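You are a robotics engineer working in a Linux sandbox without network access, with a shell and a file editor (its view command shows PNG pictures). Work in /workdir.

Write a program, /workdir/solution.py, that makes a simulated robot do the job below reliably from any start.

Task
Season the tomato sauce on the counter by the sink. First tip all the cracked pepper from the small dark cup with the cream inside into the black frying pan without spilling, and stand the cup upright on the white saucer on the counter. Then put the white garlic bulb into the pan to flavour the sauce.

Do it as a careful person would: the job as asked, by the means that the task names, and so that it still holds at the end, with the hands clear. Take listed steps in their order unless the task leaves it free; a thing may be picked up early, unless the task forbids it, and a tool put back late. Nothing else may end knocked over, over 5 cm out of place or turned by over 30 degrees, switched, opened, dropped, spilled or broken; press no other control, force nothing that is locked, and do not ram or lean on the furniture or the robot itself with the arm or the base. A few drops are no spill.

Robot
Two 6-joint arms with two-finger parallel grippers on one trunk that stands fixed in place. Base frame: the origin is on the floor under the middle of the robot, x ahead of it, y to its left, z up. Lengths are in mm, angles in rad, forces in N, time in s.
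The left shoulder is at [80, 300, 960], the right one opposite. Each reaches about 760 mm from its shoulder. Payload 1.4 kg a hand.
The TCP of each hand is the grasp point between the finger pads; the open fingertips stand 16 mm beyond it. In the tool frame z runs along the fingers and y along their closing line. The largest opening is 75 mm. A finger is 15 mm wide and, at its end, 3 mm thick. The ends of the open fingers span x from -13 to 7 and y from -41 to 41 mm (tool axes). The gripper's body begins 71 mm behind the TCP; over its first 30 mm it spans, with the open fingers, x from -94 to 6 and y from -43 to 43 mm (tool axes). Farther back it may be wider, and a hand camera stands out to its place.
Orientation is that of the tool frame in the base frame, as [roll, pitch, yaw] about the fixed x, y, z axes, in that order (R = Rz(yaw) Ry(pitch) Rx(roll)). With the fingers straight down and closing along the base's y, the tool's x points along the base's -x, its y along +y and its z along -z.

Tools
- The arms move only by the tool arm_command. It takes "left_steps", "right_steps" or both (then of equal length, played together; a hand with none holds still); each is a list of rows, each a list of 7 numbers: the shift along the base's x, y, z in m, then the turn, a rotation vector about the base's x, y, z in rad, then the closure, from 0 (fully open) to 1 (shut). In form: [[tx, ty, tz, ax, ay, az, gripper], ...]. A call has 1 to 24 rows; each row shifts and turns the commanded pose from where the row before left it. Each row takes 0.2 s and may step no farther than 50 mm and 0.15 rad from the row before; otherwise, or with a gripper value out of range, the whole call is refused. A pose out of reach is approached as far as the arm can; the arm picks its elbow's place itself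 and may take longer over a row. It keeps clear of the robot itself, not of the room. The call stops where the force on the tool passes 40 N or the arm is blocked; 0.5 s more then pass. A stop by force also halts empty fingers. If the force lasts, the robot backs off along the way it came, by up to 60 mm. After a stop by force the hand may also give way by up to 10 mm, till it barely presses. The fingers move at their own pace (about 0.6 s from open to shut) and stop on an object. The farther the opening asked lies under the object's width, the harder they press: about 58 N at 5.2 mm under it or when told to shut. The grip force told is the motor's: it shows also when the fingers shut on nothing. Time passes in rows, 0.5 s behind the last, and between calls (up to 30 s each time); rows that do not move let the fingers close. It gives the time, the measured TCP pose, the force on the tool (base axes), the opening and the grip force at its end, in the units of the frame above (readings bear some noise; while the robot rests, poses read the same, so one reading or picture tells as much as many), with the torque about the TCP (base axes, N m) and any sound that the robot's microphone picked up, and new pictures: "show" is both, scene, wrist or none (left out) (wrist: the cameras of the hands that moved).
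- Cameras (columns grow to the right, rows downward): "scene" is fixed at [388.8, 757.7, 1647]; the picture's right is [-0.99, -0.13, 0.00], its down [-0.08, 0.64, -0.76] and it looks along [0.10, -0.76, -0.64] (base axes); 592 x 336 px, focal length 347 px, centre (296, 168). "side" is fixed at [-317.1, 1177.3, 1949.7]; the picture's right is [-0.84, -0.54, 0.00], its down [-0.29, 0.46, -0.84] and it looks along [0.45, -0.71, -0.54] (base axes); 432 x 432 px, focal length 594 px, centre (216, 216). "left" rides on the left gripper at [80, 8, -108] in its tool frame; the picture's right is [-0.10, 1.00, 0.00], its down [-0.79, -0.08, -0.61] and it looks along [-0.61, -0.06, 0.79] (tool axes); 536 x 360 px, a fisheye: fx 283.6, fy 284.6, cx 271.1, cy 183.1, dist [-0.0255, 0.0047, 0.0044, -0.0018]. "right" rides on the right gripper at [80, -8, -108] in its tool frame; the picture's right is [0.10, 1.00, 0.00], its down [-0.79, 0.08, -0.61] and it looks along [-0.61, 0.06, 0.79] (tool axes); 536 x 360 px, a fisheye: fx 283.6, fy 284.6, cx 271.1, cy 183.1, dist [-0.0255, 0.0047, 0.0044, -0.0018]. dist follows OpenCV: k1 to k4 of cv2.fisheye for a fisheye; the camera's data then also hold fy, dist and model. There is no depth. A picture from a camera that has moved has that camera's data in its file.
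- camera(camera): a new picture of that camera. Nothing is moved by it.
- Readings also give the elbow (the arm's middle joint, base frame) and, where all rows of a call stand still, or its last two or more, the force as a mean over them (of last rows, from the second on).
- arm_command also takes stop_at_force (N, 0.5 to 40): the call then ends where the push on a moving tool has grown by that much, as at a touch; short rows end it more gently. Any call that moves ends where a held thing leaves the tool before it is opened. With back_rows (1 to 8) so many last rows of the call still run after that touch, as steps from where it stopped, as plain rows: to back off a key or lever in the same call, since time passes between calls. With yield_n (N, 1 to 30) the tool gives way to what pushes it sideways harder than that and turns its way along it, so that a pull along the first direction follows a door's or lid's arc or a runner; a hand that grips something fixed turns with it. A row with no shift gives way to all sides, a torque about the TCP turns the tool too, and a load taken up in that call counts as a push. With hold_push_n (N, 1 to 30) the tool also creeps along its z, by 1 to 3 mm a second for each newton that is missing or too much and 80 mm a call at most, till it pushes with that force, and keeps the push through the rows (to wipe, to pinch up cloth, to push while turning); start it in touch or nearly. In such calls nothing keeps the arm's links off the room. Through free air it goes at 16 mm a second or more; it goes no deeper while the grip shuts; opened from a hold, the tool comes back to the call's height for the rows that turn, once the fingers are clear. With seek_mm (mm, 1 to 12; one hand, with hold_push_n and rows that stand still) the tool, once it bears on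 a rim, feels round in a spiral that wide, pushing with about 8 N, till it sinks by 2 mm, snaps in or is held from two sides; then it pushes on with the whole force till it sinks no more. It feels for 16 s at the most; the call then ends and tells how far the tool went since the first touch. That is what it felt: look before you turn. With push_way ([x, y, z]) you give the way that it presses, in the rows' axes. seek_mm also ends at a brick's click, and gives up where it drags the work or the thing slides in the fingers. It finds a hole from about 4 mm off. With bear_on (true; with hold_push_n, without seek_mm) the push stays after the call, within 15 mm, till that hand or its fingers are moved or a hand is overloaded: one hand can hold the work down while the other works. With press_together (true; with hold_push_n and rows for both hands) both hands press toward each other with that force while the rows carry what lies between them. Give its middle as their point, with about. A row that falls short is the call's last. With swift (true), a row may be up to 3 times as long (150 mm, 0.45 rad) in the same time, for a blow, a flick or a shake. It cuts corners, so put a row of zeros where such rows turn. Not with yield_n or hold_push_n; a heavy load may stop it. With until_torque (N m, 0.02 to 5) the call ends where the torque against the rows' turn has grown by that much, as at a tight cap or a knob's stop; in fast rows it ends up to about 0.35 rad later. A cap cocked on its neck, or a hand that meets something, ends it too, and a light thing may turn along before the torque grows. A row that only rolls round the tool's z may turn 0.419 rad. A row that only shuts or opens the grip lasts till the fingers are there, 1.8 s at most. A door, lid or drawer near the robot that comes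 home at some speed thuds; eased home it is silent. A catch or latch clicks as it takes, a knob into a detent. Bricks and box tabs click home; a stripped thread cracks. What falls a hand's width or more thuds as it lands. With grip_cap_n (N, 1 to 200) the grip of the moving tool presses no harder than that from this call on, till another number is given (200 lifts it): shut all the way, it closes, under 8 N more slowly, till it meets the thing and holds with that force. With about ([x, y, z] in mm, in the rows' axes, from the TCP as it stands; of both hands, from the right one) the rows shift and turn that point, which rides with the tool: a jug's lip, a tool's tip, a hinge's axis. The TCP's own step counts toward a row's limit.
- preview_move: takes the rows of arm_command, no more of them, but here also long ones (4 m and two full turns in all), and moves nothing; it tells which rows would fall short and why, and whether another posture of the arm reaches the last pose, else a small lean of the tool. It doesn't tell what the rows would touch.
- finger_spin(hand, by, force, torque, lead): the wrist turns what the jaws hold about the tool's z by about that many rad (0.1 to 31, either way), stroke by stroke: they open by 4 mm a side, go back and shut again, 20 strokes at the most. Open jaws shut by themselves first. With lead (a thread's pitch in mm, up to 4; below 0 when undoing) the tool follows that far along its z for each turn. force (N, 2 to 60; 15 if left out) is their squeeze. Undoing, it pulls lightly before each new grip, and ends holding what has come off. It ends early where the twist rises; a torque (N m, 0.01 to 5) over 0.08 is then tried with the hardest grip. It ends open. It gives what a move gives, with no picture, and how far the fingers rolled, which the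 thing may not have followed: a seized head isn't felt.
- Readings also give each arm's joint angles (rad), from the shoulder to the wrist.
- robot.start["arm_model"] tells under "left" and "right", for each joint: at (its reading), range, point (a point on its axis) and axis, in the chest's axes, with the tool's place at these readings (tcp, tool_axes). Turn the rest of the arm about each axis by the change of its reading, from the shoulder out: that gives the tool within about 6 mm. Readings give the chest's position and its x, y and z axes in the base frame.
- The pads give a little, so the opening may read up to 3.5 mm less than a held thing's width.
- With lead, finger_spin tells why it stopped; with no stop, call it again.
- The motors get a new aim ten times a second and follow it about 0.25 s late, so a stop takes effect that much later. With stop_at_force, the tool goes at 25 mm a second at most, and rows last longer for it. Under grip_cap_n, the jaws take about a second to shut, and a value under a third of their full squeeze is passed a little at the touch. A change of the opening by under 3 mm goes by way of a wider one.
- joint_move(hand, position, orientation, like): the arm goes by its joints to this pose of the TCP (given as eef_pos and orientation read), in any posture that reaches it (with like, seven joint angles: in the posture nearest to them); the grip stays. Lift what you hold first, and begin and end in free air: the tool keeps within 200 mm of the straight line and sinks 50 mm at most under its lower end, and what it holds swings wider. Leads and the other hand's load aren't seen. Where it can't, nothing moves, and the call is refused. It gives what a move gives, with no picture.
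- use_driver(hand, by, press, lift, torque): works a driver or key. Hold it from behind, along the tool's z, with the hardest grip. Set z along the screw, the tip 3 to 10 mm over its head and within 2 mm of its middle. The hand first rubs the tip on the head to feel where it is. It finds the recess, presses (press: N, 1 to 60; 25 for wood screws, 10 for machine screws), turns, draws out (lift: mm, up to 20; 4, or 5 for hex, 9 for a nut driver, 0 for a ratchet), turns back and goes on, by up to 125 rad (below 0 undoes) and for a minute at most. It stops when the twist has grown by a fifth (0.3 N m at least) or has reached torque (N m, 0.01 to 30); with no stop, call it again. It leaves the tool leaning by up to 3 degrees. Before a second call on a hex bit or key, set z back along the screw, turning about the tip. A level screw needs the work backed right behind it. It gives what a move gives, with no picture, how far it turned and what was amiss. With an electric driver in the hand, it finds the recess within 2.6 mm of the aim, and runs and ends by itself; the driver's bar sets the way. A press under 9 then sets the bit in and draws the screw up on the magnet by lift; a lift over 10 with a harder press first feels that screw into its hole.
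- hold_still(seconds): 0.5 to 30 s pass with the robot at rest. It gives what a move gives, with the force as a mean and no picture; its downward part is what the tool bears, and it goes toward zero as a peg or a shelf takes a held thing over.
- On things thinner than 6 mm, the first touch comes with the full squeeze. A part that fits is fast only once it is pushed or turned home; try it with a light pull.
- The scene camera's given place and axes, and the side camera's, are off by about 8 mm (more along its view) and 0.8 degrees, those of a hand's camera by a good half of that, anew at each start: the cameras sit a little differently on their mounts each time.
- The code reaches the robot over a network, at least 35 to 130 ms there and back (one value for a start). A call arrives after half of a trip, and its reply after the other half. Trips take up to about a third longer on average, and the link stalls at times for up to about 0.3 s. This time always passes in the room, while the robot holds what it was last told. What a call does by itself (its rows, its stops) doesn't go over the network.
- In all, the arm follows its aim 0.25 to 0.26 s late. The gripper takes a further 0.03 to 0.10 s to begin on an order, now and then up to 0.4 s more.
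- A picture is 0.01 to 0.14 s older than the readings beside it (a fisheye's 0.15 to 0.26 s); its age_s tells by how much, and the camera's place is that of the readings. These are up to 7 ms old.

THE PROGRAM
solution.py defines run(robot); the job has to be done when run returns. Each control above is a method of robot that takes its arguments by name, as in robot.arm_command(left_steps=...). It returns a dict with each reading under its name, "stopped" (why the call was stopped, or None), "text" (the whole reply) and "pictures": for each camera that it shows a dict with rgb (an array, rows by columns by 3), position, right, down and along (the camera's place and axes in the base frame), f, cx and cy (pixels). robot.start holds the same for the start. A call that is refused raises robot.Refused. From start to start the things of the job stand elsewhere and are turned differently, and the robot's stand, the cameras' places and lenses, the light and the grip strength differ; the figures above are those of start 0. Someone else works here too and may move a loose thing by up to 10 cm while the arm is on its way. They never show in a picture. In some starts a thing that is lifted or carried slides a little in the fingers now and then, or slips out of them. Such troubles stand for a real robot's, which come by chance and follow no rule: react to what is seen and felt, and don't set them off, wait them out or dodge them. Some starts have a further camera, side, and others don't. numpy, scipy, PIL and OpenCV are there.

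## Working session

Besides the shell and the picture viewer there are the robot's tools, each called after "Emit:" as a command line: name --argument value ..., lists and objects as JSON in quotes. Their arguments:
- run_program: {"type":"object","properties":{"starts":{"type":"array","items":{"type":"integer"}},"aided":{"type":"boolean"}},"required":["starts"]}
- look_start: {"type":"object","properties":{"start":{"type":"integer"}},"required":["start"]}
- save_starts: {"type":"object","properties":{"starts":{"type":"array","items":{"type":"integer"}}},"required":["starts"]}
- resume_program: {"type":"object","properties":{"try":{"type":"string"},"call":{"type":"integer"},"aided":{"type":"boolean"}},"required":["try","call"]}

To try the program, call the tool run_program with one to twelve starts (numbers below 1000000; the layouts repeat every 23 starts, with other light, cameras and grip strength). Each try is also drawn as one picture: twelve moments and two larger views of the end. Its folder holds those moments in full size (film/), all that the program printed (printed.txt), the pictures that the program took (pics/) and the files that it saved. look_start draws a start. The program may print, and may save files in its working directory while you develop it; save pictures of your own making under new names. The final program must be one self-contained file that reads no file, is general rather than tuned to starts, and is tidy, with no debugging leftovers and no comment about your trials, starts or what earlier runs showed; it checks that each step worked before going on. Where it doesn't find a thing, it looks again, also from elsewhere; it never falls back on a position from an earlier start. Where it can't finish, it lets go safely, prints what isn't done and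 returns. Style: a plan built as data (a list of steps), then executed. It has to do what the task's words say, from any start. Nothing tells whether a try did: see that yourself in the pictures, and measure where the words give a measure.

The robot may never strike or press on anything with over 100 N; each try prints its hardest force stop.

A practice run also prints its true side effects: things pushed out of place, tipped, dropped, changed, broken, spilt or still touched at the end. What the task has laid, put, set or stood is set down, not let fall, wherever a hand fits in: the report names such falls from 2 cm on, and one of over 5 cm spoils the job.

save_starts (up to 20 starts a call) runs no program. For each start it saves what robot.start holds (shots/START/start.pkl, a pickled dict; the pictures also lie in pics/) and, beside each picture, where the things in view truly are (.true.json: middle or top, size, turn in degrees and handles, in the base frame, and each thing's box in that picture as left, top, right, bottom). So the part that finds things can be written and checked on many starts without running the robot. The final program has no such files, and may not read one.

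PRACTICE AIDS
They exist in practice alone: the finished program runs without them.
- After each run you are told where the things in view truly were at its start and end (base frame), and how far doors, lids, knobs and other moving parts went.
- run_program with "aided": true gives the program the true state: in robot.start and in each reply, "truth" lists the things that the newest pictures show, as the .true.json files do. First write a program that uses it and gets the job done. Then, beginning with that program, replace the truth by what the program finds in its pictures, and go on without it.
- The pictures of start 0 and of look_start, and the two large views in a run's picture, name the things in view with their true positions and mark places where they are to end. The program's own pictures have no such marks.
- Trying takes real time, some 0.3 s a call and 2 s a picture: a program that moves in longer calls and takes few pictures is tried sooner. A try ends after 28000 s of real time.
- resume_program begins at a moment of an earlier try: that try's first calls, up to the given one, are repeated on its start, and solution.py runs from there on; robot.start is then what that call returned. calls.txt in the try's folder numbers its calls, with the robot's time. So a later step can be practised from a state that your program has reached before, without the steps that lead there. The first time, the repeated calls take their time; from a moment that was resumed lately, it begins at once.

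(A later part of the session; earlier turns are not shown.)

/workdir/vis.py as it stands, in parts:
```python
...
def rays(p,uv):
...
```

```bash
cd /workdir; mkdir -p src; cat > src/a_head.py <<'E'
"""Season the sauce: tip the pepper into the pan, stand the cup on the saucer, add the garlic.

The left hand pinches the cup's wall (the cup is wider than the jaws open), the right
hand takes the garlic. Lengths are in mm and angles in rad, in the base frame.
"""
from collections import namedtuple

import cv2
import numpy as np
from scipy.optimize import least_squares
from scipy.spatial.transform import Rotation

COUNTER = 870.0
CUP_RADIUS, CUP_FOOT_RADIUS, CUP_HEIGHT = 38.5, 30.0, 51.0
CUP_WALL_RADIUS, CUP_WALL_SLOPE = 34.0, 0.09
SAUCER_RADIUS, SAUCER_HEIGHT, SAUCER_WELL = 88.0, 25.0, 14.0
PAN_RADIUS, PAN_HEIGHT, PAN_FLOOR = 154.0, 62.0, 7.0
SAUCE_RADIUS, SAUCE_LEVEL = 120.0, 14.0
GARLIC_RADIUS, GARLIC_WAIST = 27.5, 21.0
SPONGE_RADIUS, SPONGE_HEIGHT = 52.0, 32.0

FULL_GAP = 75.0
PINCH_GAP, PINCH_DEPTH = 44.0, 13.0
POUR_TILT = 2.15
CARRY_CLEARANCE = 25.0

UP = np.array([0.0, 0.0, 1.0])


class Setback(Exception):
    """A step did not work; the plan may go back and try again."""


def turn(vector):
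    return Rotation.from_rotvec(vector).as_matrix()


def turn_between(start, end):
    return Rotation.from_matrix(end @ start.T).as_rotvec()


def unit(vector):
    return vector / np.linalg.norm(vector, axis=-1, keepdims=True)


def at_height(point, height):
    """The point over `point` that lies `height` above the counter."""
    return np.array([point[0], point[1], COUNTER + height])


def apart(a, b):
    """Level distance between two points."""
    return float(np.hypot(a[0] - b[0], a[1] - b[1]))


def ahead(heading):
    return np.array([np.cos(heading), np.sin(heading), 0.0])


def tool_axes(heading, lean, bank=0.0):
    """Fingers down, leant forward by `lean`, banked about the forward line, facing `heading`."""
    return turn(heading * UP) @ turn([bank, 0, 0]) @ turn([0, -lean, 0]) @ np.diag([-1.0, 1.0, -1.0])


E
cat > src/b_arm.py <<'E'
# ---------------------------------------------------------------- arms

class Arm:
    """One arm: its kinematics, its last readings and the pose it is told to hold."""

    JOINT_MARGIN = 0.07
    LEAST_ELBOW_BEND = 0.38

    def __init__(self, robot, hand):
        self.robot, self.hand = robot, hand
        model = robot.start["arm_model"][hand]
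        chest, chest_axes = np.array(robot.start["chest position"]), np.array(robot.start["chest axes"])
        self.zero = np.array(model["at"])
        self.pivots = np.array(model["point"]) @ chest_axes + chest
        self.joint_axes = np.array(model["axis"]) @ chest_axes
        self.zero_tcp = np.array(model["tcp"]) @ chest_axes + chest
        self.zero_axes = (np.array(model["tool_axes"]) @ chest_axes).T
        limits = np.array(model["range"])
        self.free = limits[:, 1] > limits[:, 0]
        self.low = limits[:, 0] + self.JOINT_MARGIN * self.free
        self.high = limits[:, 1] - self.JOINT_MARGIN * self.free
        self.low[3] = self.LEAST_ELBOW_BEND
        self.read(robot.start)
        self.aim, self.aim_axes = self.tcp, self.axes
        self.closure = 0.0
        self.loaded = False

    def read(self, reply):
        self.tcp = np.array(reply[f"{self.hand}_eef_pos"], float)
        self.axes = Rotation.from_euler("xyz", reply[f"{self.hand}_orientation"]).as_matrix()
        self.joints = np.array(reply[f"{self.hand}_joint angles"], float)
        self.gap = reply[f"{self.hand}_finger_gap"]

    def heading_to(self, point):
        return np.arctan2(point[1] - self.pivots[0, 1], point[0] - self.pivots[0, 0])

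    def forward(self, joints):
        """TCP, tool axes, and a point on and the direction of each joint's axis."""
        axes, shift = np.eye(3), np.zeros(3)
        pivots, directions = [], []
        turns = turn(self.joint_axes * (joints - self.zero)[:, None])
        for pivot, direction, own in zip(self.pivots, self.joint_axes, turns):
            pivots.append(axes @ pivot + shift)
            directions.append(axes @ direction)
            shift = shift + axes @ (pivot - own @ pivot)
            axes = axes @ own
        return axes @ self.zero_tcp + shift, axes @ self.zero_axes, np.array(pivots), np.array(directions)

    def nearest(self, tcp, axes, joints):
        """The joints, TCP and tool axes that come closest to a pose, position before orientation."""
        lever = 40.0
        joints = np.clip(joints, self.low, self.high)
        for _ in range(40):
            now, now_axes, pivots, directions = self.forward(joints)
            error = np.r_[tcp - now, lever * turn_between(now_axes, axes)]
            jacobian = np.vstack([np.cross(directions, now - pivots).T, lever * directions.T])
            for _ in range(3):
                step = np.linalg.solve(jacobian.T @ jacobian + 30.0 * np.eye(7), jacobian.T @ error)
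                stuck = ((joints <= self.low) & (step < 0)) | ((joints >= self.high) & (step > 0))
                if not stuck.any():
                    break
                jacobian[:, stuck] = 0.0
            size = np.abs(step).max()
            if size < 2e-4:
                break
            joints = np.clip(joints + step * min(1.0, 0.3 / size), self.low, self.high)
        return (joints, *self.forward(joints)[:2])

    def reaches(self, tcp, axes):
        _, got, got_axes = self.nearest(tcp, axes, self.zero)
        return np.linalg.norm(got - tcp) < 1.0 and np.linalg.norm(turn_between(got_axes, axes)) < 0.01

    def send(self, rows):
        """Play rows; raise a Setback if the arm is stopped or loses what it holds."""
        for first in range(0, len(rows), 24):
            part = np.array(rows[first:first + 24], float)
            steps = [[*(row[:3] / 1000.0).tolist(), *row[3:].tolist(), self.closure] for row in part]
            reply = self.robot.arm_command(**{f"{self.hand}_steps": steps})
            self.read(reply)
            for row in part:
                self.aim, self.aim_axes = self.aim + row[:3], turn(row[3:]) @ self.aim_axes
            cut_short = reply["stopped"] or ("out of reach" in reply["text"] and "a pose was out of reach")
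            if cut_short:
                self.aim, self.aim_axes = self.tcp, self.axes
            if self.loaded and (self.gap < 1.5 or "left the tool" in reply["text"]):
                self.loaded = False
                raise Setback(f"the {self.hand} hand lost what it held")
            if cut_short:
                raise Setback(cut_short)

    def follow(self, poses, pace=35.0, turn_pace=0.12, rest=0):
        """Go through poses in rows of at most `pace` mm and `turn_pace` rad, keeping within reach."""
        rows, joints = [], self.joints
        start, start_axes = last, last_axes = self.aim, self.aim_axes
        for end, end_axes in poses:
            swing = turn_between(start_axes, end_axes)
            count = int(max(np.linalg.norm(end - start) / pace, np.linalg.norm(swing) / turn_pace)) + 1
            for share in np.arange(1, count + 1) / count:
                wanted = start + share * (end - start), turn(share * swing) @ start_axes
                joints, tcp, axes = self.nearest(*wanted, joints)
                row = np.r_[tcp - last, turn_between(last_axes, axes)]
                pieces = int(max(np.linalg.norm(row[:3]) / 48.0, np.linalg.norm(row[3:]) / 0.145)) + 1
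                rows += [row / pieces] * pieces
                last, last_axes = tcp, axes
            start, start_axes = end, end_axes
        self.send(rows + [np.zeros(6)] * rest)

    def go(self, tcp, axes, **how):
        self.follow([(tcp, axes)], **how)

    def shift(self, by, **how):
        self.go(self.aim + by, self.aim_axes, **how)

    def settle(self, tcp, within=3.0, tries=3):
        """Move the aim until the soft joints have brought the tool to `tcp`."""
        for _ in range(tries):
            miss = tcp - self.tcp
            size = np.linalg.norm(miss)
            if size < within:
                break
            self.shift(miss * min(0.85, 12.0 / size))

    def rise_to(self, level, pace=20.0):
        """Go straight up until the TCP reads at least `level`."""
        for _ in range(3):
            if self.tcp[2] >= level - 3.0:
                break
            self.shift((level + 5.0 - self.tcp[2]) * UP, pace=pace)

    def set_gap(self, gap):
        """Ask for an opening; the fingers go there during the next move."""
        self.closure = float(1.0 - gap / FULL_GAP)
        self.loaded = False

    def grip(self, gap):
        self.set_gap(gap)
        self.wait(5)

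    def wait(self, rows):
        self.send([np.zeros(6)] * rows)


E
cat > src/d_clear.py <<'E'
# ---------------------------------------------------------------- choosing poses

def hand_spheres(gap):
    """The fingers, gripper body, wrist and hand camera as spheres (x, y, z, radius) in the tool frame."""
    half = gap / 2
    finger = [(3, half, 12, 4), (-9, half, 12, 4), (1, half + 3, -8, 6), (-14, half + 3, -8, 6),
              (-1, half + 7, -28, 8), (-24, half + 7, -28, 8), (-4, half + 12, -55, 11),
              (-40, half + 12, -55, 11), (-84, half + 12, -62, 11), (-84, 33, -90, 11), (-4, 33, -90, 11)]
    body = [(-44, 0, -130, 35), (-44, 0, -180, 38), (-105, 0, -170, 38), (-44, 0, -240, 45),
            (20, 0, -128, 9), (45, 0, -124, 9), (66, 0, -120, 9), (87, 0, -117, 22)]
    return np.array(finger + [(x, -y, z, r) for x, y, z, r in finger] + body, float)


def off_disc(points, centre, radius, height):
    """Distance of points from an upright cylinder that stands on the counter."""
    out = np.hypot(*(points - centre)[:, :2].T) - radius
    over = points[:, 2] - COUNTER - height
    return np.hypot(np.maximum(out, 0), np.maximum(over, 0)) + np.minimum(np.maximum(out, over), 0)


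def off_pan_wall(points, centre):
    """Distance of points from the pan's sloping wall and the space under it."""
    out = np.hypot(*(points - centre)[:, :2].T)
    slope = unit(np.array([PAN_RADIUS - SAUCE_RADIUS, PAN_HEIGHT - PAN_FLOOR]))
    inward = (SAUCE_RADIUS - out) * slope[1] + (points[:, 2] - COUNTER - PAN_FLOOR) * slope[0]
    return np.maximum(off_disc(points, centre, PAN_RADIUS, PAN_HEIGHT), inward)


def clearance(tcp, axes, gap, places):
    """How far the hand stays from the things around it, and its camera from the counter."""
    spheres = hand_spheres(gap)
    points, radii = tcp + spheres[:, :3] @ axes.T, spheres[:, 3]
    distances = {
        "pan": lambda place: off_pan_wall(points, place),
        "saucer": lambda place: off_disc(points, place, SAUCER_RADIUS, SAUCER_HEIGHT),
        "sponge": lambda place: off_disc(points, place, SPONGE_RADIUS, SPONGE_HEIGHT),
        "cup": lambda place: off_disc(points, place, CUP_RADIUS, place[2] - COUNTER),
        "wall": lambda place: points[:, 1] - place[1] - 8.0,
    }
    gaps = [(distances[name](place) - radii).min() for name, place in places.items() if name in distances]
    return min(gaps + [points[-1, 2] - radii[-1] - COUNTER])


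Reach = namedtuple("Reach", "tcp axes hover cost")


def best_reach(arm, options, gap, places, enough=20.0):
    """The option that the arm can take with the most room, less its own cost."""
    def merit(option):
        return min(clearance(option.tcp, option.axes, gap, places), enough) - option.cost

    for option in sorted(options, key=merit, reverse=True):
        if arm.reaches(option.tcp, option.axes) and arm.reaches(option.hover, option.axes):
            return option
    raise Setback(f"the {arm.hand} hand cannot reach there")


def cup_pinches(arm, rim):
    """Pinches on the left side of the cup's wall, the pads lying along its slope."""
    for swing in np.arange(-0.75, 0.76, 0.15):
        heading = arm.heading_to(rim) + swing
        tcp = rim + CUP_WALL_RADIUS * ahead(heading + np.pi / 2) + 4.0 * ahead(heading) - PINCH_DEPTH * UP
        hover = tcp + 75.0 * UP - 35.0 * ahead(heading)
        for lean in np.arange(0.62, 1.2, 0.04):
            cost = 8.0 * abs(swing) + 20.0 * abs(lean - 0.78)
            yield Reach(tcp, tool_axes(heading, lean, -CUP_WALL_SLOPE), hover, cost)


def garlic_grasps(arm, bulb):
    for swing in np.arange(-1.2, 1.21, 0.15):
        heading = arm.heading_to(bulb) + swing
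        tcp = bulb + 1.0 * UP - 2.0 * ahead(heading)
        hover = tcp + 70.0 * UP - 22.0 * ahead(heading - swing)
        for lean in np.arange(0.1, 0.95, 0.05):
            yield Reach(tcp, tool_axes(heading, lean), hover, 5.0 * abs(swing) + 15.0 * abs(lean - 0.4))


def garlic_drops(arm, pan):
    """Ways to set the bulb down in the sauce, as near to its middle as the hand has room."""
    outward = arm.heading_to(pan)
    for short in (0.0, 15.0, 30.0, 45.0, 60.0, 75.0):
        tcp = at_height(pan, PAN_FLOOR + GARLIC_WAIST) - short * ahead(outward)
        hover = tcp + 85.0 * UP - 25.0 * ahead(outward)
        for lean in np.arange(0.1, 0.95, 0.05):
            yield Reach(tcp, tool_axes(outward, lean), hover, 0.2 * short + 10.0 * abs(lean - np.arccos(-arm.axes[2, 2])))


Hold = namedtuple("Hold", "rim axis")


def pouring_path(arm, hold, pan):
    """Poses that tip the cup away from the pinch, from upright to past level, its lip over the pan's middle."""
    spheres = hand_spheres(arm.gap)
    away = np.array([0.0, -1.0, 0.0])
    floor = COUNTER + PAN_HEIGHT + CARRY_CLEARANCE

    def posture(free):
        joints = arm.zero.copy()
        joints[arm.free] = free
        return arm.forward(joints)

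    def misfit(free, tilt, before, stiffness):
        tcp, axes, pivots, _ = posture(free)
        rim, axis = tcp + axes @ hold.rim, axes @ hold.axis
        downhill = unit(axis[2] * axis - UP + 0.02 * axes @ away)
        lip = rim + CUP_RADIUS * downhill
        heel = rim - CUP_HEIGHT * axis + CUP_FOOT_RADIUS * downhill
        lows = np.r_[tcp[2] + spheres[:, :3] @ axes[2] - spheres[:, 3], pivots[4:, 2] - 40.0, lip[2], heel[2]]
        return np.r_[600.0 * (np.arccos(np.clip(axis[2], -1, 1)) - tilt),
                     (0.1 + 0.6 * min(1.0, tilt / 0.9) ** 2) * (lip - pan)[:2],
                     0.25 * (lip[2] - floor),
                     3.0 * np.minimum(lows - floor, 0.0),
                     25.0 * (axes.T @ downhill - away),
                     stiffness * (free - before)]

    bounds = arm.low[arm.free] + 0.06, arm.high[arm.free] - 0.06
    free = np.array([-arm.heading_to(pan) - 0.1, 0.8, 1.7, -1.2, 0.9, -1.8])
    path = []
    for tilt in np.linspace(POUR_TILT, 0.1, 14):
        free = least_squares(misfit, free, bounds=bounds, args=(tilt, free, 40.0 if path else 3.0), max_nfev=40).x
        path.append(posture(free)[:2])
    return path[::-1]


E
cat > src/e_job.py <<'E'
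# ---------------------------------------------------------------- the job

SAG = 12.0 * UP
LOOKOUTS = {
    "left": [((340, 250, 1100), -0.2, 0.45), ((440, 200, 1100), -0.3, 0.7), ((300, 280, 1060), 0.1, 0.25)],
    "right": [((340, -220, 1090), 0.15, 0.4), ((430, -180, 1090), 0.0, 0.6), ((290, -220, 1050), 0.0, 0.2)],
}


class Job:
    def __init__(self, robot):
        self.robot = robot
        self.left, self.right = Arm(robot, "left"), Arm(robot, "right")
        self.places = {}
        self.hold = None

    def others(self, *names):
        return {name: place for name, place in self.places.items() if name not in names}

    def to_lookout(self, arm, index=0):
        tcp, heading, lean = LOOKOUTS[arm.hand][index]
        arm.rise_to(COUNTER + 120.0, pace=35.0)
        arm.go(np.array(tcp, float), tool_axes(heading, lean), rest=2)

    def survey(self):
        self.to_lookout(self.left)
        self.to_lookout(self.right)
        self.look(self.left, "cup", "saucer", "sponge")
        self.look(self.right, "pan", "garlic", "wall")
        self.robot.camera(camera="scene")

    def close_in(self, arm, name, grasps, gap):
        """Hover by the thing until it is seen where it was expected, then go down to it."""
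        arm.set_gap(gap)
        for _ in range(5):
            expected = self.places[name]
            reach = best_reach(arm, grasps(arm, expected), gap, self.others(name))
            arm.go(reach.hover, reach.axes, rest=2)
            self.look(arm, name)
            moved = self.places[name] - expected
            if np.linalg.norm(moved) < 20.0:
                break
        else:
            raise Setback(f"the {name} is not seen twice in one place")
        tcp = reach.tcp + moved
        arm.follow([(tcp + 45.0 * UP + 0.3 * (reach.hover - reach.tcp) * [1, 1, 0], reach.axes), (tcp, reach.axes)], pace=15.0)
        arm.settle(tcp)
        self.robot.camera(camera=arm.hand)
        return reach

    def pick_cup(self):
        arm = self.left
        self.close_in(arm, "cup", cup_pinches, PINCH_GAP)
        arm.grip(0.0)
        if not 2.0 < arm.gap < 18.0:
            raise Setback("the fingers missed the cup's wall")
        arm.loaded = True
        self.hold = Hold(arm.axes.T @ (self.places["cup"] - arm.tcp), arm.axes.T @ UP)
        level = COUNTER + PAN_HEIGHT + CARRY_CLEARANCE + CUP_HEIGHT - PINCH_DEPTH
        back = -40.0 * ahead(arm.heading_to(arm.tcp))
        arm.follow([(arm.aim + 35.0 * UP + 0.2 * back, arm.aim_axes), (at_height(arm.aim + back, level - COUNTER) + SAG, arm.aim_axes)], pace=18.0, rest=1)
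        arm.rise_to(level)
        self.robot.camera(camera="left")

    def pour(self):
        arm = self.left
        self.look(self.right, "pan")
        path = [(tcp + SAG, axes) for tcp, axes in pouring_path(arm, self.hold, self.places["pan"])]
        arm.go(*path[0], pace=25.0, turn_pace=0.08)
        self.robot.camera(camera="left")
        self.look(self.right, "pan")
        arm.follow(path[1:], pace=20.0, turn_pace=0.09, rest=6)
        self.robot.camera(camera="left")
        arm.follow(path[-2::-1])

    def stand_cup(self):
        arm = self.left
        axis = arm.aim_axes @ self.hold.axis
        level = Rotation.align_vectors([UP], [axis])[0].as_matrix() @ arm.aim_axes
        heading = arm.heading_to(self.places["saucer"])
        axes = turn((heading - np.arctan2(level[1, 2], level[0, 2])) * UP) @ level
        view = at_height(self.places["saucer"], 170.0) - 70.0 * ahead(heading) - 40.0 * ahead(heading + np.pi / 2)
        arm.go(view, axes, rest=2)
        self.look(arm, "saucer")
        tcp = at_height(self.places["saucer"], SAUCER_WELL + CUP_HEIGHT) - axes @ self.hold.rim
        arm.go(tcp + 45.0 * UP, axes, pace=25.0, rest=1)
        self.look(arm, "saucer")
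        tcp = at_height(self.places["saucer"], SAUCER_WELL + CUP_HEIGHT) - axes @ self.hold.rim
        self.lower(arm, tcp, axes)
        arm.grip(PINCH_GAP - 8.0)
        arm.follow([(arm.tcp + 50.0 * UP - 10.0 * ahead(heading), axes), (arm.tcp + 80.0 * UP - 30.0 * ahead(heading), axes)], pace=18.0, rest=2)
        self.look(arm, "cup")
        arm.go(at_height(self.places["cup"], 150.0), tool_axes(heading, 0.2), rest=2)
        self.look(arm, "cup")
        self.to_lookout(arm)
        self.look(arm, "cup")

    def lower(self, arm, tcp, axes):
        """Bring the held thing down towards `tcp` until it stops sinking."""
        arm.go(tcp + 18.0 * UP, axes, pace=15.0)
        stalled = 0
        for _ in range(12):
            before = arm.tcp[2]
            arm.shift(np.r_[0.5 * (tcp - arm.tcp)[:2], -5.0])
            stalled = stalled + 1 if before - arm.tcp[2] < 1.8 else 0
            if stalled >= 2:
                return
        raise Setback("nothing was felt under the held thing")

    def pick_garlic(self):
        arm = self.right
        self.to_lookout(arm)
        self.look(arm, "garlic", "pan")
        reach = self.close_in(arm, "garlic", garlic_grasps, FULL_GAP)
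        arm.grip(0.0)
        if not 30.0 < arm.gap < 66.0:
            raise Setback("the fingers missed the garlic")
        arm.loaded = True
        level = COUNTER + PAN_HEIGHT + CARRY_CLEARANCE + GARLIC_WAIST
        arm.shift(reach.hover - reach.tcp + 25.0 * UP, pace=20.0)
        arm.rise_to(level)
        self.robot.camera(camera="right")

    def add_garlic(self):
        arm = self.right
        reach = best_reach(arm, garlic_drops(arm, self.places["pan"]), FULL_GAP, self.others())
        arm.go(reach.hover + 0.5 * SAG, reach.axes, pace=25.0, rest=1)
        self.look(arm, "pan")
        self.look(self.left, "pan")
        self.lower(arm, reach.tcp, reach.axes)
        arm.grip(FULL_GAP)
        arm.go(reach.hover, reach.axes, pace=20.0, rest=2)
        self.look(arm, "garlic")
        self.to_lookout(arm)
        self.look(arm, "garlic")
        self.robot.camera(camera="scene")


E
cat > src/z_stage1.py <<'E'
import pickle
np.set_printoptions(precision=1,suppress=True,linewidth=170)
def look(self, arm, *names):
    r=self.robot.camera(camera=arm.hand); T=self.robot.T
    for n in names:
        if n=='cup': self.places[n]=np.array(T['pepper cup']['centre'])+[0,0,26]
        if n=='saucer': self.places[n]=np.array(T['saucer']['centre'])
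        if n=='sponge' and n in T: self.places[n]=np.array(T['sponge']['centre'])
        if n=='pan': self.places[n]=np.array(T['frying pan']['centre'])-122*ahead(np.radians(T['frying pan']['yaw']))
        if n=='garlic': self.places[n]=np.array(T['garlic bulb']['centre'])-[0,0,5]
        if n=='wall' and 'dishwasher program dial' in T: self.places[n]=np.array(T['dishwasher program dial']['centre'])-[0,370,0]
Job.look=look
class Spy:
    def __init__(s,robot):
        s.r=robot; s.start=robot.start; s.Refused=robot.Refused; s.log=[robot.start]; s.T={}; s.note(robot.start)
    def note(s,r): s.T.update({t['name']:t for t in r.get('truth',[])})
    def arm_command(s,**k):
        r=s.r.arm_command(**k); s.note(r); s.log.append(dict(r,args=k,step=s.step)); return r
    def camera(s,**k):
        r=s.r.camera(**k); s.note(r); s.log.append(dict(r,args=k,step=s.step)); return r
def run(robot):
    spy=Spy(robot); job=Job(spy)
    steps=['survey','pick_cup','pour','stand_cup','pick_garlic','add_garlic']; i=0; fails=0
    try:
        while i<len(steps) and fails<4:
            try: spy.step=steps[i]; getattr(job,steps[i])(); i+=1
            except Setback as e:
                print('SETBACK',steps[i],len(spy.log),e); fails+=1
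                arm=job.left if i<4 else job.right; i=1 if i<4 else 4
                arm.grip(44 if i==1 else 75); job.to_lookout(arm); job.look(arm,'cup','garlic')
                if spy.T['pepper cup']['tilt']>20: print('TIPPED'); i=4
    finally: pickle.dump(spy.log,open('log.pkl','wb'))
E
cat src/a_head.py src/b_arm.py src/d_clear.py src/e_job.py src/z_stage1.py > solution.py
python3 - <<'E'
from vis import *
log=pickle.load(open('runs/005_start0/log.pkl','rb'))
p=log[3]['pictures']['right']
for uv in [(50,20),(35,70),(28,110)]:
    d=rays(p,np.array(uv)/0.8)[0]; print(p['position']+d*(870-p['position'][2])/d[2])
log=pickle.load(open('runs/003_start0/log.pkl','rb'))
p=log[7]['pictures']['right']
for uv in [(840-643,110),(848-643,170),(855-643,210)]:
    d=rays(p,np.array(uv)/1.2)[0]; print(p['position']+d*(870-p['position'][2])/d[2])
E
cat > fake.py <<'E'
# kinematic stand-in, to catch coding errors before a real try
import pickle,json,glob,sys,time,numpy as np
import solution as S
class Fake:
    class Refused(Exception): pass
    def __init__(s,n):
        s.start=pickle.load(open(f'shots/{n}/start.pkl','rb')); s.start['truth']=[t for f in glob.glob(f'shots/{n}/pics/*.true.json') for t in json.load(open(f))['things']]
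        s.now=dict(s.start); s.arms={h:S.Arm(s,h) for h in('left','right')}; s.rows=0
    def camera(s,camera): return s.now
    def arm_command(s,**k):
        (key,rows),=k.items(); h=key[:-6]; a=s.arms[h]; s.now=dict(s.now)
        for r in rows:
            a.aim=a.aim+np.array(r[:3])*1000; a.aim_axes=S.turn(r[3:6])@a.aim_axes; s.rows+=1
            q,_,_=a.nearest(a.aim,a.aim_axes,a.joints)
            if np.abs(q-a.joints).max()>0.3: print('jump',h,(q-a.joints).round(2))
            a.joints=q
        p=a.aim.copy()
        if r[6]==1 and s.now[h+'_finger_gap'] in(5,55): p[2]=max(p[2],922 if h=='left' else 898)
        s.now.update({h+'_eef_pos':p,h+'_orientation':S.Rotation.from_matrix(a.aim_axes).as_euler('xyz'),h+'_joint angles':a.joints,h+'_finger_gap':max(75*(1-r[6]),5 if h=='left' else 55)})
        return s.now
br=S.best_reach
def spy(arm,options,gap,places,**k):
    o=br(arm,options,gap,places,**k); z=o.axes[:,2]
    print('  ',o.tcp.round(),'sw %.0f lean %.0f clr %.0f cost %.0f'%(np.degrees(np.arctan2(z[1],z[0])-arm.heading_to(o.tcp)),np.degrees(np.arccos(-z[2])),S.clearance(o.tcp,o.axes,gap,places),o.cost),end=''); return o
S.best_reach=spy
for n in range(23):
    f=Fake(n); t=time.time(); print(n,end=''); S.run(f); print('',f.rows,round(time.time()-t,1))
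E
python3 fake.py; rm -f log.pkl
```

```text
[ 584.86896264 -405.01476428  870.        ]
[ 766.83343213 -404.15978615  870.        ]
[1101.32400393 -400.69392091  870.        ]
[ 414.99172533 -403.48567041  870.        ]
[ 478.27015425 -401.79268644  870.        ]
[ 528.60751481 -400.13470057  870.        ]
0   [647. 216. 908.] sw -9 lean 40 clr 24 cost 2jump left [-0.  -0.2  0.   0.3 -0.1  0.   0.1]
jump left [ 0.   0.2  0.  -0.3  0.2  0.   0. ]
jump left [ 0.   0.3  0.  -0.5  0.3  0.   0. ]
jump left [-0.  -0.2  0.   0.4 -0.1 -0.  -0. ]
   [ 534. -308.  892.] sw -69 lean 17 clr 18 cost 8   [ 555. -100.  898.] sw 0 lean 23 clr 23 cost 1jump right [-0.  -0.2  0.   0.4 -0.1  0.   0. ]
 271 1.0
1   [669. 241. 908.] sw -9 lean 40 clr 24 cost 2jump left [ 0.   0.2  0.  -0.3  0.2  0.   0. ]
jump left [ 0.   0.3  0.  -0.7  0.4  0.   0. ]
jump left [ 0.  -0.2  0.   0.4 -0.1 -0.  -0. ]
   [ 569. -224.  892.] sw 43 lean 23 clr 18 cost 4   [537. -41. 898.] sw -0 lean 23 clr 29 cost 12jump right [-0.  -0.2  0.   0.4 -0.1  0.   0. ]
 257 1.1
2   [608. 209. 908.] sw -10 lean 40 clr 24 cost 2jump left [ 0.   0.2  0.  -0.4  0.2  0.  -0. ]
jump left [ 0.   0.3  0.  -0.6  0.3  0.  -0. ]
jump left [ 0.   0.2  0.  -0.4  0.2 -0.  -0.1]
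jump left [-0.  -0.2  0.   0.4 -0.2  0.   0.1]
   [ 506. -308.  892.] sw -69 lean 17 clr 18 cost 8   [ 527. -100.  898.] sw -0 lean 17 clr 36 cost 0jump right [-0.  -0.2  0.   0.3 -0.1  0.   0. ]
 271 0.9
3   [621. 207. 908.] sw -10 lean 40 clr 24 cost 2jump left [ 0.   0.2  0.  -0.4  0.2  0.   0. ]
jump left [ 0.   0.3  0.  -0.7  0.4  0.   0. ]
jump left [-0.  -0.2  0.   0.4 -0.2 -0.  -0.1]
   [ 523. -265.  892.] sw 35 lean 23 clr 20 cost 3   [540. -45. 898.] sw 0 lean 23 clr 23 cost 0jump right [-0.  -0.2  0.   0.4 -0.1  0.   0. ]
 263 1.0
4   [737. 253. 908.] sw -15 lean 54 clr 7 cost 4jump left [-0.  -0.2  0.   0.3 -0.1  0.1  0.1]
jump left [ 0.   0.2  0.  -0.4  0.2  0.   0. ]
jump left [ 0.   0.4  0.  -0.7  0.4  0.   0. ]
jump left [ 0.  -0.2  0.   0.3 -0.1 -0.  -0. ]
   [ 591. -261.  892.] sw 26 lean 29 clr 11 cost 4   [558. -75. 898.] sw -0 lean 29 clr 25 cost 12 267 1.2
5   [670. 217. 908.] sw -9 lean 40 clr 20 cost 2jump left [ 0.   0.2  0.  -0.4  0.2  0.   0. ]
jump left [ 0.   0.4  0.  -0.7  0.4  0.  -0. ]
jump left [-0.  -0.2  0.   0.4 -0.1 -0.  -0. ]
   [ 578. -263.  892.] sw -0 lean 23 clr 20 cost 0   [536. -63. 898.] sw 0 lean 23 clr 29 cost 12jump right [-0.  -0.2  0.   0.3 -0.1  0.   0. ]
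 259 1.0
6   [631. 263. 908.] sw 35 lean 45 clr 25 cost 6jump left [ 0.   0.2  0.  -0.3  0.2  0.   0. ]
jump left [ 0.   0.3  0.  -0.6  0.4  0.   0. ]
jump left [ 0.  -0.2  0.   0.3 -0.1 -0.  -0. ]
   [ 557. -261.  892.] sw 26 lean 29 clr 11 cost 4   [539. -70. 898.] sw 0 lean 23 clr 21 cost 10jump right [-0.  -0.2  0.   0.3 -0.1  0.   0. ]
 283 1.0
7   [740. 259. 908.] sw -23 lean 56 clr 7 cost 6jump left [ 0.   0.2  0.  -0.4  0.2  0.   0. ]
jump left [ 0.   0.4  0.  -0.7  0.4  0.   0. ]
jump left [ 0.  -0.2  0.   0.3 -0.1 -0.  -0. ]
   [ 586. -261.  892.] sw 26 lean 29 clr 11 cost 4   [553. -75. 898.] sw -0 lean 29 clr 25 cost 12 270 1.1
8   [610. 221. 908.] sw -17 lean 45 clr 22 cost 1jump left [ 0.   0.2  0.  -0.3  0.2  0.  -0. ]
jump left [ 0.   0.3  0.  -0.5  0.3  0.  -0. ]
jump left [ 0.   0.2  0.  -0.4  0.2 -0.  -0.1]
jump left [-0.  -0.3  0.   0.4 -0.2  0.   0.1]
   [ 469. -304.  892.] sw 52 lean 23 clr 20 cost 4   [490. -92. 898.] sw 0 lean 23 clr 23 cost 0 257 0.9
9   [671. 208. 908.] sw -9 lean 40 clr 24 cost 2jump left [-0.  -0.2  0.   0.3 -0.1  0.   0.1]
jump left [ 0.   0.2  0.  -0.4  0.2  0.   0. ]
jump left [ 0.   0.4  0.  -0.7  0.4  0.  -0. ]
jump left [-0.  -0.2  0.   0.4 -0.1 -0.  -0. ]
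   [ 573. -264.  892.] sw 35 lean 23 clr 20 cost 3   [550. -64. 898.] sw -0 lean 23 clr 21 cost 9jump right [-0.  -0.2  0.   0.4 -0.1  0.   0. ]
 259 1.1
10   [548. 247. 908.] sw -10 lean 43 clr 24 cost 1jump left [-0.   0.2  0.  -0.3  0.2  0.  -0. ]
jump left [-0.   0.3  0.  -0.5  0.3  0.  -0. ]
jump left [-0.  -0.2  0.   0.4 -0.1  0.   0. ]
   [ 433. -308.  892.] sw -69 lean 17 clr 18 cost 8   [ 454. -100.  898.] sw 0 lean 17 clr 36 cost 0 260 0.9
11   [665. 317. 908.] sw -9 lean 40 clr 24 cost 2jump left [ 0.   0.2  0.  -0.3  0.2  0.   0. ]
jump left [ 0.   0.3  0.  -0.6  0.3  0.   0. ]
jump left [ 0.  -0.2  0.   0.4 -0.1 -0.  -0. ]
   [ 578. -165.  892.] sw -0 lean 23 clr 20 cost 0   [541.  29. 898.] sw -0 lean 32 clr 24 cost 13jump right [-0.  -0.2  0.   0.4 -0.1  0.   0. ]
 261 1.1
12   [694. 124. 908.] sw -8 lean 47 clr 23 cost 1jump left [-0.  -0.2  0.   0.4 -0.2  0.   0.1]
jump left [ 0.   0.2  0.  -0.3  0.2  0.   0. ]
jump left [ 0.   0.4  0.  -0.7  0.4  0.   0. ]
jump left [-0.  -0.2  0.   0.4 -0.1 -0.  -0. ]
   [ 520. -383.  892.] sw -69 lean 29 clr 15 cost 8   [ 540. -175.  898.] sw 0 lean 23 clr 23 cost 1 279 1.1
13   [707. 258. 908.] sw -8 lean 45 clr 22 cost 0jump left [ 0.   0.2  0.  -0.3  0.2  0.   0. ]
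jump left [ 0.   0.4  0.  -0.7  0.4  0.   0. ]
jump left [ 0.  -0.2  0.   0.4 -0.1 -0.  -0. ]
   [ 532. -262.  892.] sw 52 lean 23 clr 23 cost 4   [553. -50. 898.] sw -0 lean 26 clr 17 cost 0jump right [-0.  -0.2  0.   0.4 -0.1  0.   0. ]
 267 1.3
14   [596. 329. 908.] sw -10 lean 40 clr 24 cost 2jump left [ 0.   0.2  0.  -0.3  0.2  0.  -0. ]
jump left [ 0.   0.3  0.  -0.5  0.3  0.  -0. ]
jump left [ 0.   0.2  0.  -0.5  0.2  0.  -0. ]
jump left [ 0.  -0.3  0.   0.4 -0.2  0.   0. ]
   [ 474. -211.  892.] sw 17 lean 32 clr 12 cost 4   [496.  -0. 898.] sw 0 lean 23 clr 23 cost 1 259 0.9
15   [568. 268. 908.] sw -10 lean 40 clr 24 cost 2jump left [ 0.   0.2  0.  -0.4  0.2  0.  -0. ]
jump left [ 0.   0.3  0.  -0.5  0.2  0.  -0. ]
jump left [ 0.  -0.3  0.   0.4 -0.2  0.   0. ]
   [ 463. -261.  892.] sw 26 lean 26 clr 10 cost 3   [485. -50. 898.] sw 0 lean 23 clr 23 cost 0 250 1.0
16   [638. 153. 908.] sw 0 lean 45 clr 24 cost 1jump left [ 0.1  0.2  0.  -0.3  0.2  0.   0. ]
jump left [ 0.1  0.3  0.  -0.6  0.3  0.   0. ]
jump left [-0.  -0.2  0.   0.4 -0.1 -0.  -0. ]
   [ 538. -308.  892.] sw -69 lean 17 clr 18 cost 8   [ 559. -100.  898.] sw -0 lean 23 clr 23 cost 1jump right [-0.  -0.3  0.   0.4 -0.1  0.   0. ]
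 269 1.1
17   [693. 102. 908.] sw 1 lean 47 clr 24 cost 2jump left [-0.  -0.3  0.   0.5 -0.2  0.   0. ]
jump left [ 0.   0.2  0.  -0.4  0.2  0.   0. ]
jump left [ 0.   0.3  0.  -0.6  0.3  0.   0. ]
jump left [-0.  -0.2  0.   0.3 -0.1 -0.  -0. ]
   [ 590. -361.  892.] sw 34 lean 32 clr 11 cost 5   [ 583. -158.  898.] sw 0 lean 23 clr 18 cost 7jump right [ 0.  -0.3  0.   0.4 -0.1  0.   0. ]
 266 1.2
18   [632. 255. 908.] sw -1 lean 40 clr 20 cost 3jump left [ 0.   0.2  0.  -0.3  0.2  0.  -0. ]
jump left [ 0.   0.2  0.  -0.4  0.2  0.  -0. ]
jump left [ 0.   0.3  0.  -0.6  0.3  0.  -0. ]
jump left [ 0.  -0.2  0.   0.4 -0.1  0.   0. ]
   [ 518. -288.  892.] sw -0 lean 23 clr 4 cost 0   [540. -78. 898.] sw 0 lean 23 clr 23 cost 0jump right [-0.  -0.2  0.   0.3 -0.1  0.   0. ]
 260 0.9
19   [650. 208. 908.] sw -17 lean 45 clr 20 cost 1jump left [ 0.   0.2  0.  -0.3  0.2  0.  -0. ]
jump left [ 0.   0.3  0.  -0.4  0.3  0.  -0. ]
jump left [-0.   0.2  0.  -0.4  0.2 -0.  -0.1]
jump left [-0.  -0.2  0.   0.4 -0.1  0.   0. ]
   [ 509. -308.  892.] sw -69 lean 17 clr 18 cost 8   [ 530. -100.  898.] sw 0 lean 17 clr 36 cost 0jump right [-0.  -0.2  0.   0.3 -0.1  0.   0. ]
 280 1.0
20   [590. 202. 908.] sw -9 lean 45 clr 20 cost 0jump left [ 0.1  0.2  0.  -0.3  0.2  0.   0. ]
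jump left [ 0.1  0.3  0.  -0.5  0.3  0.   0. ]
jump left [-0.  -0.3  0.   0.4 -0.2 -0.  -0.1]
   [ 487. -258.  892.] sw -69 lean 17 clr 15 cost 8   [508. -50. 898.] sw 0 lean 17 clr 36 cost 0jump right [-0.  -0.3  0.   0.4 -0.2  0.   0. ]
 271 0.9
21   [730. 203. 908.] sw -7 lean 52 clr 21 cost 2jump left [-0.  -0.2  0.   0.4 -0.2  0.   0. ]
jump left [ 0.   0.2  0.  -0.3  0.2  0.   0. ]
jump left [ 0.   0.2  0.  -0.5  0.3  0.   0. ]
jump left [ 0.   0.2  0.  -0.4  0.1  0.   0. ]
jump left [-0.  -0.2  0.   0.4 -0.1 -0.  -0. ]
   [ 628. -261.  892.] sw 26 lean 32 clr 12 cost 4   [595. -73. 898.] sw -0 lean 32 clr 24 cost 12jump right [-0.  -0.2  0.   0.4 -0.1  0.   0. ]
 271 1.1
22   [727. 217. 908.] sw 19 lean 52 clr 21 cost 6jump left [ 0.   0.2  0.  -0.3  0.2  0.   0. ]
jump left [ 0.   0.2  0.  -0.4  0.2  0.  -0. ]
jump left [ 0.   0.3  0.  -0.6  0.3  0.   0. ]
jump left [-0.  -0.2  0.   0.4 -0.1 -0.  -0. ]
   [ 538. -308.  892.] sw -69 lean 17 clr 18 cost 8   [ 559. -100.  898.] sw -0 lean 23 clr 23 cost 1jump right [-0.  -0.3  0.   0.4 -0.1  0.   0. ]
 278 1.2
```

```bash
cd /workdir; python3 - <<'E'
import re
def sub(f,a,b):
    s=open(f).read(); assert a in s,(f,a); open(f,'w').write(s.replace(a,b))
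sub('src/b_arm.py','''                joints, tcp, axes = self.nearest(*wanted, joints)
                row = np.r_[tcp - last, turn_between(last_axes, axes)]
                pieces = int(max(np.linalg.norm(row[:3]) / 48.0, np.linalg.norm(row[3:]) / 0.145)) + 1
''','''                before, (joints, tcp, axes) = joints, self.nearest(*wanted, joints)
                row = np.r_[tcp - last, turn_between(last_axes, axes)]
                pieces = 1 + int(max(np.linalg.norm(row[:3]) / 48.0, np.linalg.norm(row[3:]) / 0.145,
                                     np.abs(joints - before).max() / 0.2))
''')
sub('src/d_clear.py','5.0 * abs(swing) + 15.0','12.0 * swing ** 2 + 15.0')
sub('src/d_clear.py','place[1] - 8.0','place[1] - 10.0')
sub('src/z_stage1.py',"[0,370,0]","[0,360,0]")
sub('src/z_stage1.py',"'dishwasher program dial' in T: self.places[n]=np.array(T['dishwasher program dial']['centre'])-[0,360,0]","'sponge' in T: self.places[n]=np.array(T['sponge']['centre'])-[0,690,0]")
sub('src/e_job.py','(340, 250, 1100), -0.2, 0.45','(340, 250, 1090), -0.2, 0.45')
sub('src/e_job.py','at_height(self.places["cup"], 150.0), tool_axes(heading, 0.2)','at_height(self.places["cup"], 130.0), tool_axes(heading, 0.25)')
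E
cat src/a_head.py src/b_arm.py src/d_clear.py src/e_job.py src/z_stage1.py > solution.py; python3 fake.py; rm -f log.pkl
```

```text
0   [647. 216. 908.] sw -9 lean 40 clr 24 cost 2   [ 533. -311.  892.] sw 26 lean 29 clr 8 cost 4   [ 555. -100.  898.] sw 0 lean 23 clr 23 cost 1 273 0.9
1   [669. 241. 908.] sw -9 lean 40 clr 24 cost 2   [ 569. -223.  892.] sw 35 lean 26 clr 16 cost 5   [537. -41. 898.] sw 0 lean 26 clr 27 cost 12 264 1.0
2   [608. 209. 908.] sw -10 lean 40 clr 24 cost 2   [ 505. -311.  892.] sw 26 lean 29 clr 8 cost 4   [ 527. -100.  898.] sw -0 lean 23 clr 23 cost 1 266 0.9
3   [621. 207. 908.] sw -10 lean 40 clr 24 cost 2   [ 523. -265.  892.] sw 35 lean 23 clr 20 cost 4   [540. -45. 898.] sw 0 lean 23 clr 23 cost 0 266 0.8
4   [737. 253. 908.] sw -15 lean 54 clr 7 cost 4   [ 591. -261.  892.] sw 17 lean 32 clr 8 cost 3   [558. -75. 898.] sw -0 lean 32 clr 24 cost 12 277 1.1
5   [670. 217. 908.] sw -9 lean 40 clr 20 cost 2   [ 578. -263.  892.] sw -0 lean 23 clr 20 cost 0   [536. -63. 898.] sw 0 lean 23 clr 29 cost 12 268 1.0
6   [631. 263. 908.] sw 35 lean 45 clr 25 cost 6   [ 557. -261.  892.] sw 17 lean 32 clr 8 cost 3   [539. -70. 898.] sw 0 lean 23 clr 21 cost 11 280 1.0
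7   [740. 259. 908.] sw -23 lean 56 clr 7 cost 6   [ 586. -261.  892.] sw 17 lean 32 clr 8 cost 3   [553. -75. 898.] sw -0 lean 32 clr 24 cost 12 279 1.1
8   [610. 221. 908.] sw -17 lean 45 clr 22 cost 1   [ 469. -303.  892.] sw 43 lean 34 clr 20 cost 10   [490. -92. 898.] sw 0 lean 23 clr 23 cost 2 264 0.8
9   [671. 208. 908.] sw -9 lean 40 clr 24 cost 2   [ 573. -264.  892.] sw 35 lean 23 clr 20 cost 4   [550. -64. 898.] sw -0 lean 23 clr 21 cost 9 269 1.0
10   [548. 247. 908.] sw -10 lean 43 clr 24 cost 1   [ 432. -311.  892.] sw 26 lean 29 clr 8 cost 4   [ 454. -100.  898.] sw 0 lean 23 clr 23 cost 1 257 0.8
11   [665. 317. 908.] sw -9 lean 40 clr 24 cost 2   [ 578. -165.  892.] sw -0 lean 23 clr 20 cost 0   [541.  29. 898.] sw -0 lean 32 clr 24 cost 13 270 1.1
12   [694. 124. 908.] sw -8 lean 47 clr 23 cost 1   [ 518. -385.  892.] sw 9 lean 23 clr 3 cost 0   [ 540. -175.  898.] sw 0 lean 23 clr 23 cost 0 279 1.1
13   [707. 258. 908.] sw -8 lean 45 clr 22 cost 0   [ 532. -261.  892.] sw 43 lean 29 clr 21 cost 8   [553. -50. 898.] sw -0 lean 26 clr 17 cost 1 276 1.0
14   [596. 329. 908.] sw -10 lean 40 clr 24 cost 2   [ 474. -211.  892.] sw 9 lean 34 clr 9 cost 3   [496.  -0. 898.] sw 0 lean 23 clr 23 cost 2 271 0.8
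15   [568. 268. 908.] sw -10 lean 40 clr 24 cost 2   [ 463. -261.  892.] sw 17 lean 32 clr 9 cost 3   [485. -50. 898.] sw 0 lean 23 clr 23 cost 1 260 0.9
16   [638. 153. 908.] sw 0 lean 45 clr 24 cost 1   [ 537. -311.  892.] sw 26 lean 29 clr 8 cost 4   [ 559. -100.  898.] sw -0 lean 23 clr 23 cost 1 269 1.0
17   [693. 102. 908.] sw 1 lean 47 clr 24 cost 2   [ 590. -360.  892.] sw -0 lean 23 clr 4 cost 0   [ 583. -158.  898.] sw 0 lean 23 clr 18 cost 6 280 1.3
18   [632. 255. 908.] sw -1 lean 40 clr 20 cost 3   [ 518. -288.  892.] sw -0 lean 23 clr 1 cost 0   [540. -78. 898.] sw 0 lean 23 clr 23 cost 0 268 1.0
19   [650. 208. 908.] sw -17 lean 45 clr 20 cost 1jump left [ 0.   0.2  0.  -0.3  0.2  0.  -0. ]
   [ 508. -311.  892.] sw 26 lean 29 clr 8 cost 4   [ 530. -100.  898.] sw 0 lean 23 clr 23 cost 1 268 0.9
20   [590. 202. 908.] sw -9 lean 45 clr 20 cost 0   [ 486. -261.  892.] sw 17 lean 32 clr 9 cost 3   [508. -50. 898.] sw 0 lean 23 clr 23 cost 1 269 0.8
21   [730. 203. 908.] sw -7 lean 52 clr 21 cost 2   [ 628. -261.  892.] sw 17 lean 32 clr 8 cost 3   [595. -73. 898.] sw -0 lean 32 clr 24 cost 12 282 1.1
22   [727. 217. 908.] sw 19 lean 52 clr 21 cost 6   [ 538. -311.  892.] sw 43 lean 34 clr 20 cost 10   [ 559. -100.  898.] sw -0 lean 23 clr 23 cost 2 282 1.0
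```

Emit:
run_program --starts '[1,2,4,10]' --aided true

```text
start 1: the program ran to its end; ended at 114 s after 95 calls; force stops 0; side effects: none; picture: runs/006_start1/film.png
truly, at the start (base frame, mm): pepper cup middle [660.0, 208.0, 895.0], turned -90.0 degrees; frying pan middle [690.0, -82.0, 928.0], turned -35.0 degrees; saucer middle [510.0, 258.0, 882.0], turned -90.0 degrees; garlic bulb middle [570.0, -222.0, 896.0], turned -90.0 degrees; dishwasher start button middle [412.0, -280.0, 751.0], slid to -0.0 (shut 0.0, open 2.0); dishwasher power button middle [412.0, 60.0, 751.0], slid to -0.0 (shut 0.0, open 2.0); lower oven mode dial middle [384.0, -579.0, 989.0], turned to 0.0 degrees (shut 0.0, open 270.0); dishwasher program dial middle [403.0, 0.0, 757.0], turned to 0.0 degrees (shut 0.0, open 240.0); sponge middle [750.0, 330.0, 886.0]
truly, at the end (base frame, mm): pepper cup middle [521.0, 258.0, 909.0], turned -79.0 degrees; frying pan middle [690.0, -82.0, 928.0], turned -35.0 degrees; saucer middle [510.0, 258.0, 882.0], turned -90.0 degrees; garlic bulb middle [536.0, -42.0, 907.0], turned -106.0 degrees; dishwasher start button middle [412.0, -280.0, 751.0], slid to -0.0 (shut 0.0, open 2.0); lower oven mode dial middle [384.0, -579.0, 989.0], turned to 0.0 degrees (shut 0.0, open 270.0); dishwasher program dial middle [403.0, 0.0, 757.0], turned to 0.0 degrees (shut 0.0, open 240.0); dishwasher power button middle [412.0, 60.0, 751.0], slid to -0.0 (shut 0.0, open 2.0)
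truly, parts that move: dishwasher start button slides from 0 (shut) to 2 (open) mm: -0 at the start, -0 to -0 on the way, -0 at the end; dishwasher power button slides from 0 (shut) to 2 (open) mm: -0 at the start, -0 to -0 on the way, -0 at the end; lower oven mode dial turns from 0 (shut) to 270 (open) degrees: 0 at the start, 0 to 0 on the way, 0 at the end; dishwasher program dial turns from 0 (shut) to 240 (open) degrees: 0 at the start, 0 to 0 on the way, 0 at the end; dish soap pump slides from 0 (shut) to 13 (open) mm: -0 at the start, -0 to -0 on the way, -0 at the end; dishwasher door turns from 0 (shut) to 88 (open) degrees: -0 at the start, -0 to -0 on the way, -0 at the end
SETBACK add_garlic 65 a pose was out of reach

start 2: the program ran to its end; ended at 170 s after 146 calls; force stops 0; side effects: none; picture: runs/006_start2/film.png
truly, at the start (base frame, mm): pepper cup middle [597.0, 177.0, 895.0], turned 101.0 degrees; frying pan middle [627.0, -170.0, 928.0], turned -35.0 degrees; saucer middle [447.0, 170.0, 882.0], turned -90.0 degrees; garlic bulb middle [507.0, -310.0, 896.0], turned -90.0 degrees; dishwasher start button middle [412.0, -330.0, 751.0], slid to -0.0 (shut 0.0, open 2.0); dishwasher program dial middle [403.0, -50.0, 757.0], turned to 0.0 degrees (shut 0.0, open 240.0); dishwasher power button middle [412.0, 10.0, 751.0], slid to -0.0 (shut 0.0, open 2.0); lower oven mode dial middle [384.0, -629.0, 989.0], turned to 0.0 degrees (shut 0.0, open 270.0); sponge middle [750.0, 280.0, 886.0]
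truly, at the end (base frame, mm): pepper cup middle [459.0, 164.0, 909.0], turned 108.0 degrees; frying pan middle [627.0, -170.0, 928.0], turned -35.0 degrees; saucer middle [447.0, 170.0, 882.0], turned -90.0 degrees; garlic bulb middle [529.0, -106.0, 908.0], turned -85.0 degrees; dishwasher start button middle [412.0, -330.0, 751.0], slid to -0.0 (shut 0.0, open 2.0); dishwasher program dial middle [403.0, -50.0, 757.0], turned to 0.0 degrees (shut 0.0, open 240.0); dishwasher power button middle [412.0, 10.0, 751.0], slid to -0.0 (shut 0.0, open 2.0); lower oven mode dial middle [384.0, -629.0, 989.0], turned to 0.0 degrees (shut 0.0, open 270.0)
truly, parts that move: dishwasher start button slides from 0 (shut) to 2 (open) mm: -0 at the start, -0 to -0 on the way, -0 at the end; dishwasher program dial turns from 0 (shut) to 240 (open) degrees: 0 at the start, 0 to 0 on the way, 0 at the end; dishwasher power button slides from 0 (shut) to 2 (open) mm: -0 at the start, -0 to -0 on the way, -0 at the end; lower oven mode dial turns from 0 (shut) to 270 (open) degrees: 0 at the start, 0 to 0 on the way, 0 at the end; dish soap pump slides from 0 (shut) to 13 (open) mm: -0 at the start, -0 to -0 on the way, -0 at the end; dishwasher door turns from 0 (shut) to 88 (open) degrees: -0 at the start, -0 to -0 on the way, -0 at the end
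SETBACK add_garlic 66 a pose was out of reach
SETBACK add_garlic 91 a pose was out of reach
SETBACK add_garlic 116 a pose was out of reach

start 4: the program ran to its end; ended at 115 s after 98 calls; force stops 0; side effects: none; picture: runs/006_start4/film.png
truly, at the start (base frame, mm): pepper cup middle [724.0, 221.0, 895.0], turned 179.0 degrees; frying pan middle [713.0, -120.0, 928.0], turned -35.0 degrees; saucer middle [481.0, 289.0, 882.0], turned -110.0 degrees; garlic bulb middle [593.0, -260.0, 896.0], turned -90.0 degrees; dishwasher start button middle [362.0, -280.0, 751.0], slid to -0.0 (shut 0.0, open 2.0); dishwasher power button middle [362.0, 60.0, 751.0], slid to -0.0 (shut 0.0, open 2.0); lower oven mode dial middle [334.0, -579.0, 989.0], turned to 0.0 degrees (shut 0.0, open 270.0); dishwasher program dial middle [353.0, 0.0, 757.0], turned to 0.0 degrees (shut 0.0, open 240.0); sponge middle [700.0, 330.0, 886.0]
truly, at the end (base frame, mm): pepper cup middle [484.0, 292.0, 909.0], turned -157.0 degrees; frying pan middle [713.0, -120.0, 928.0], turned -35.0 degrees; saucer middle [481.0, 289.0, 882.0], turned -110.0 degrees; garlic bulb middle [538.0, -83.0, 905.0], turned -90.0 degrees; dishwasher start button middle [362.0, -280.0, 751.0], slid to -0.0 (shut 0.0, open 2.0); lower oven mode dial middle [334.0, -579.0, 989.0], turned to 0.0 degrees (shut 0.0, open 270.0); dishwasher program dial middle [353.0, 0.0, 757.0], turned to 0.0 degrees (shut 0.0, open 240.0); dishwasher power button middle [362.0, 60.0, 751.0], slid to -0.0 (shut 0.0, open 2.0); sponge middle [700.0, 330.0, 886.0]
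truly, parts that move: dishwasher start button slides from 0 (shut) to 2 (open) mm: -0 at the start, -0 to -0 on the way, -0 at the end; dishwasher power button slides from 0 (shut) to 2 (open) mm: -0 at the start, -0 to -0 on the way, -0 at the end; lower oven mode dial turns from 0 (shut) to 270 (open) degrees: 0 at the start, 0 to 0 on the way, 0 at the end; dishwasher program dial turns from 0 (shut) to 240 (open) degrees: 0 at the start, 0 to 0 on the way, 0 at the end; dish soap pump slides from 0 (shut) to 13 (open) mm: -0 at the start, -0 to -0 on the way, -0 at the end
SETBACK add_garlic 69 a pose was out of reach

start 10: the program ran to its end; ended at 99 s after 91 calls; force stops 0; side effects: none; picture: runs/006_start10/film.png
truly, at the start (base frame, mm): pepper cup middle [538.0, 214.0, 895.0], turned -87.0 degrees; frying pan middle [554.0, -170.0, 928.0], turned -35.0 degrees; saucer middle [374.0, 170.0, 882.0], turned -90.0 degrees; garlic bulb middle [434.0, -310.0, 896.0], turned -90.0 degrees; sponge middle [650.0, 280.0, 886.0]; dishwasher program dial middle [303.0, -50.0, 757.0], turned to 0.0 degrees (shut 0.0, open 240.0)
truly, at the end (base frame, mm): pepper cup middle [383.0, 158.0, 909.0], turned -89.0 degrees; frying pan middle [554.0, -170.0, 928.0], turned -35.0 degrees; saucer middle [374.0, 170.0, 882.0], turned -90.0 degrees; garlic bulb middle [464.0, -105.0, 909.0], turned -88.0 degrees; dishwasher program dial middle [303.0, -50.0, 757.0], turned to 0.0 degrees (shut 0.0, open 240.0); sponge middle [650.0, 280.0, 886.0]
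truly, parts that move: dishwasher program dial turns from 0 (shut) to 240 (open) degrees: 0 at the start, 0 to 0 on the way, 0 at the end; dish soap pump slides from 0 (shut) to 13 (open) mm: -0 at the start, -0 to -0 on the way, -0 at the end; dishwasher power button slides from 0 (shut) to 2 (open) mm: -0 at the start, -0 to -0 on the way, -0 at the end; dishwasher start button slides from 0 (shut) to 2 (open) mm: -0 at the start, -0 to -0 on the way, -0 at the end; lower oven mode dial turns from 0 (shut) to 270 (open) degrees: 0 at the start, 0 to 0 on the way, 0 at the end; dishwasher door turns from 0 (shut) to 88 (open) degrees: -0 at the start, -0 to -0 on the way, -0 at the end
SETBACK add_garlic 62 a pose was out of reach
```

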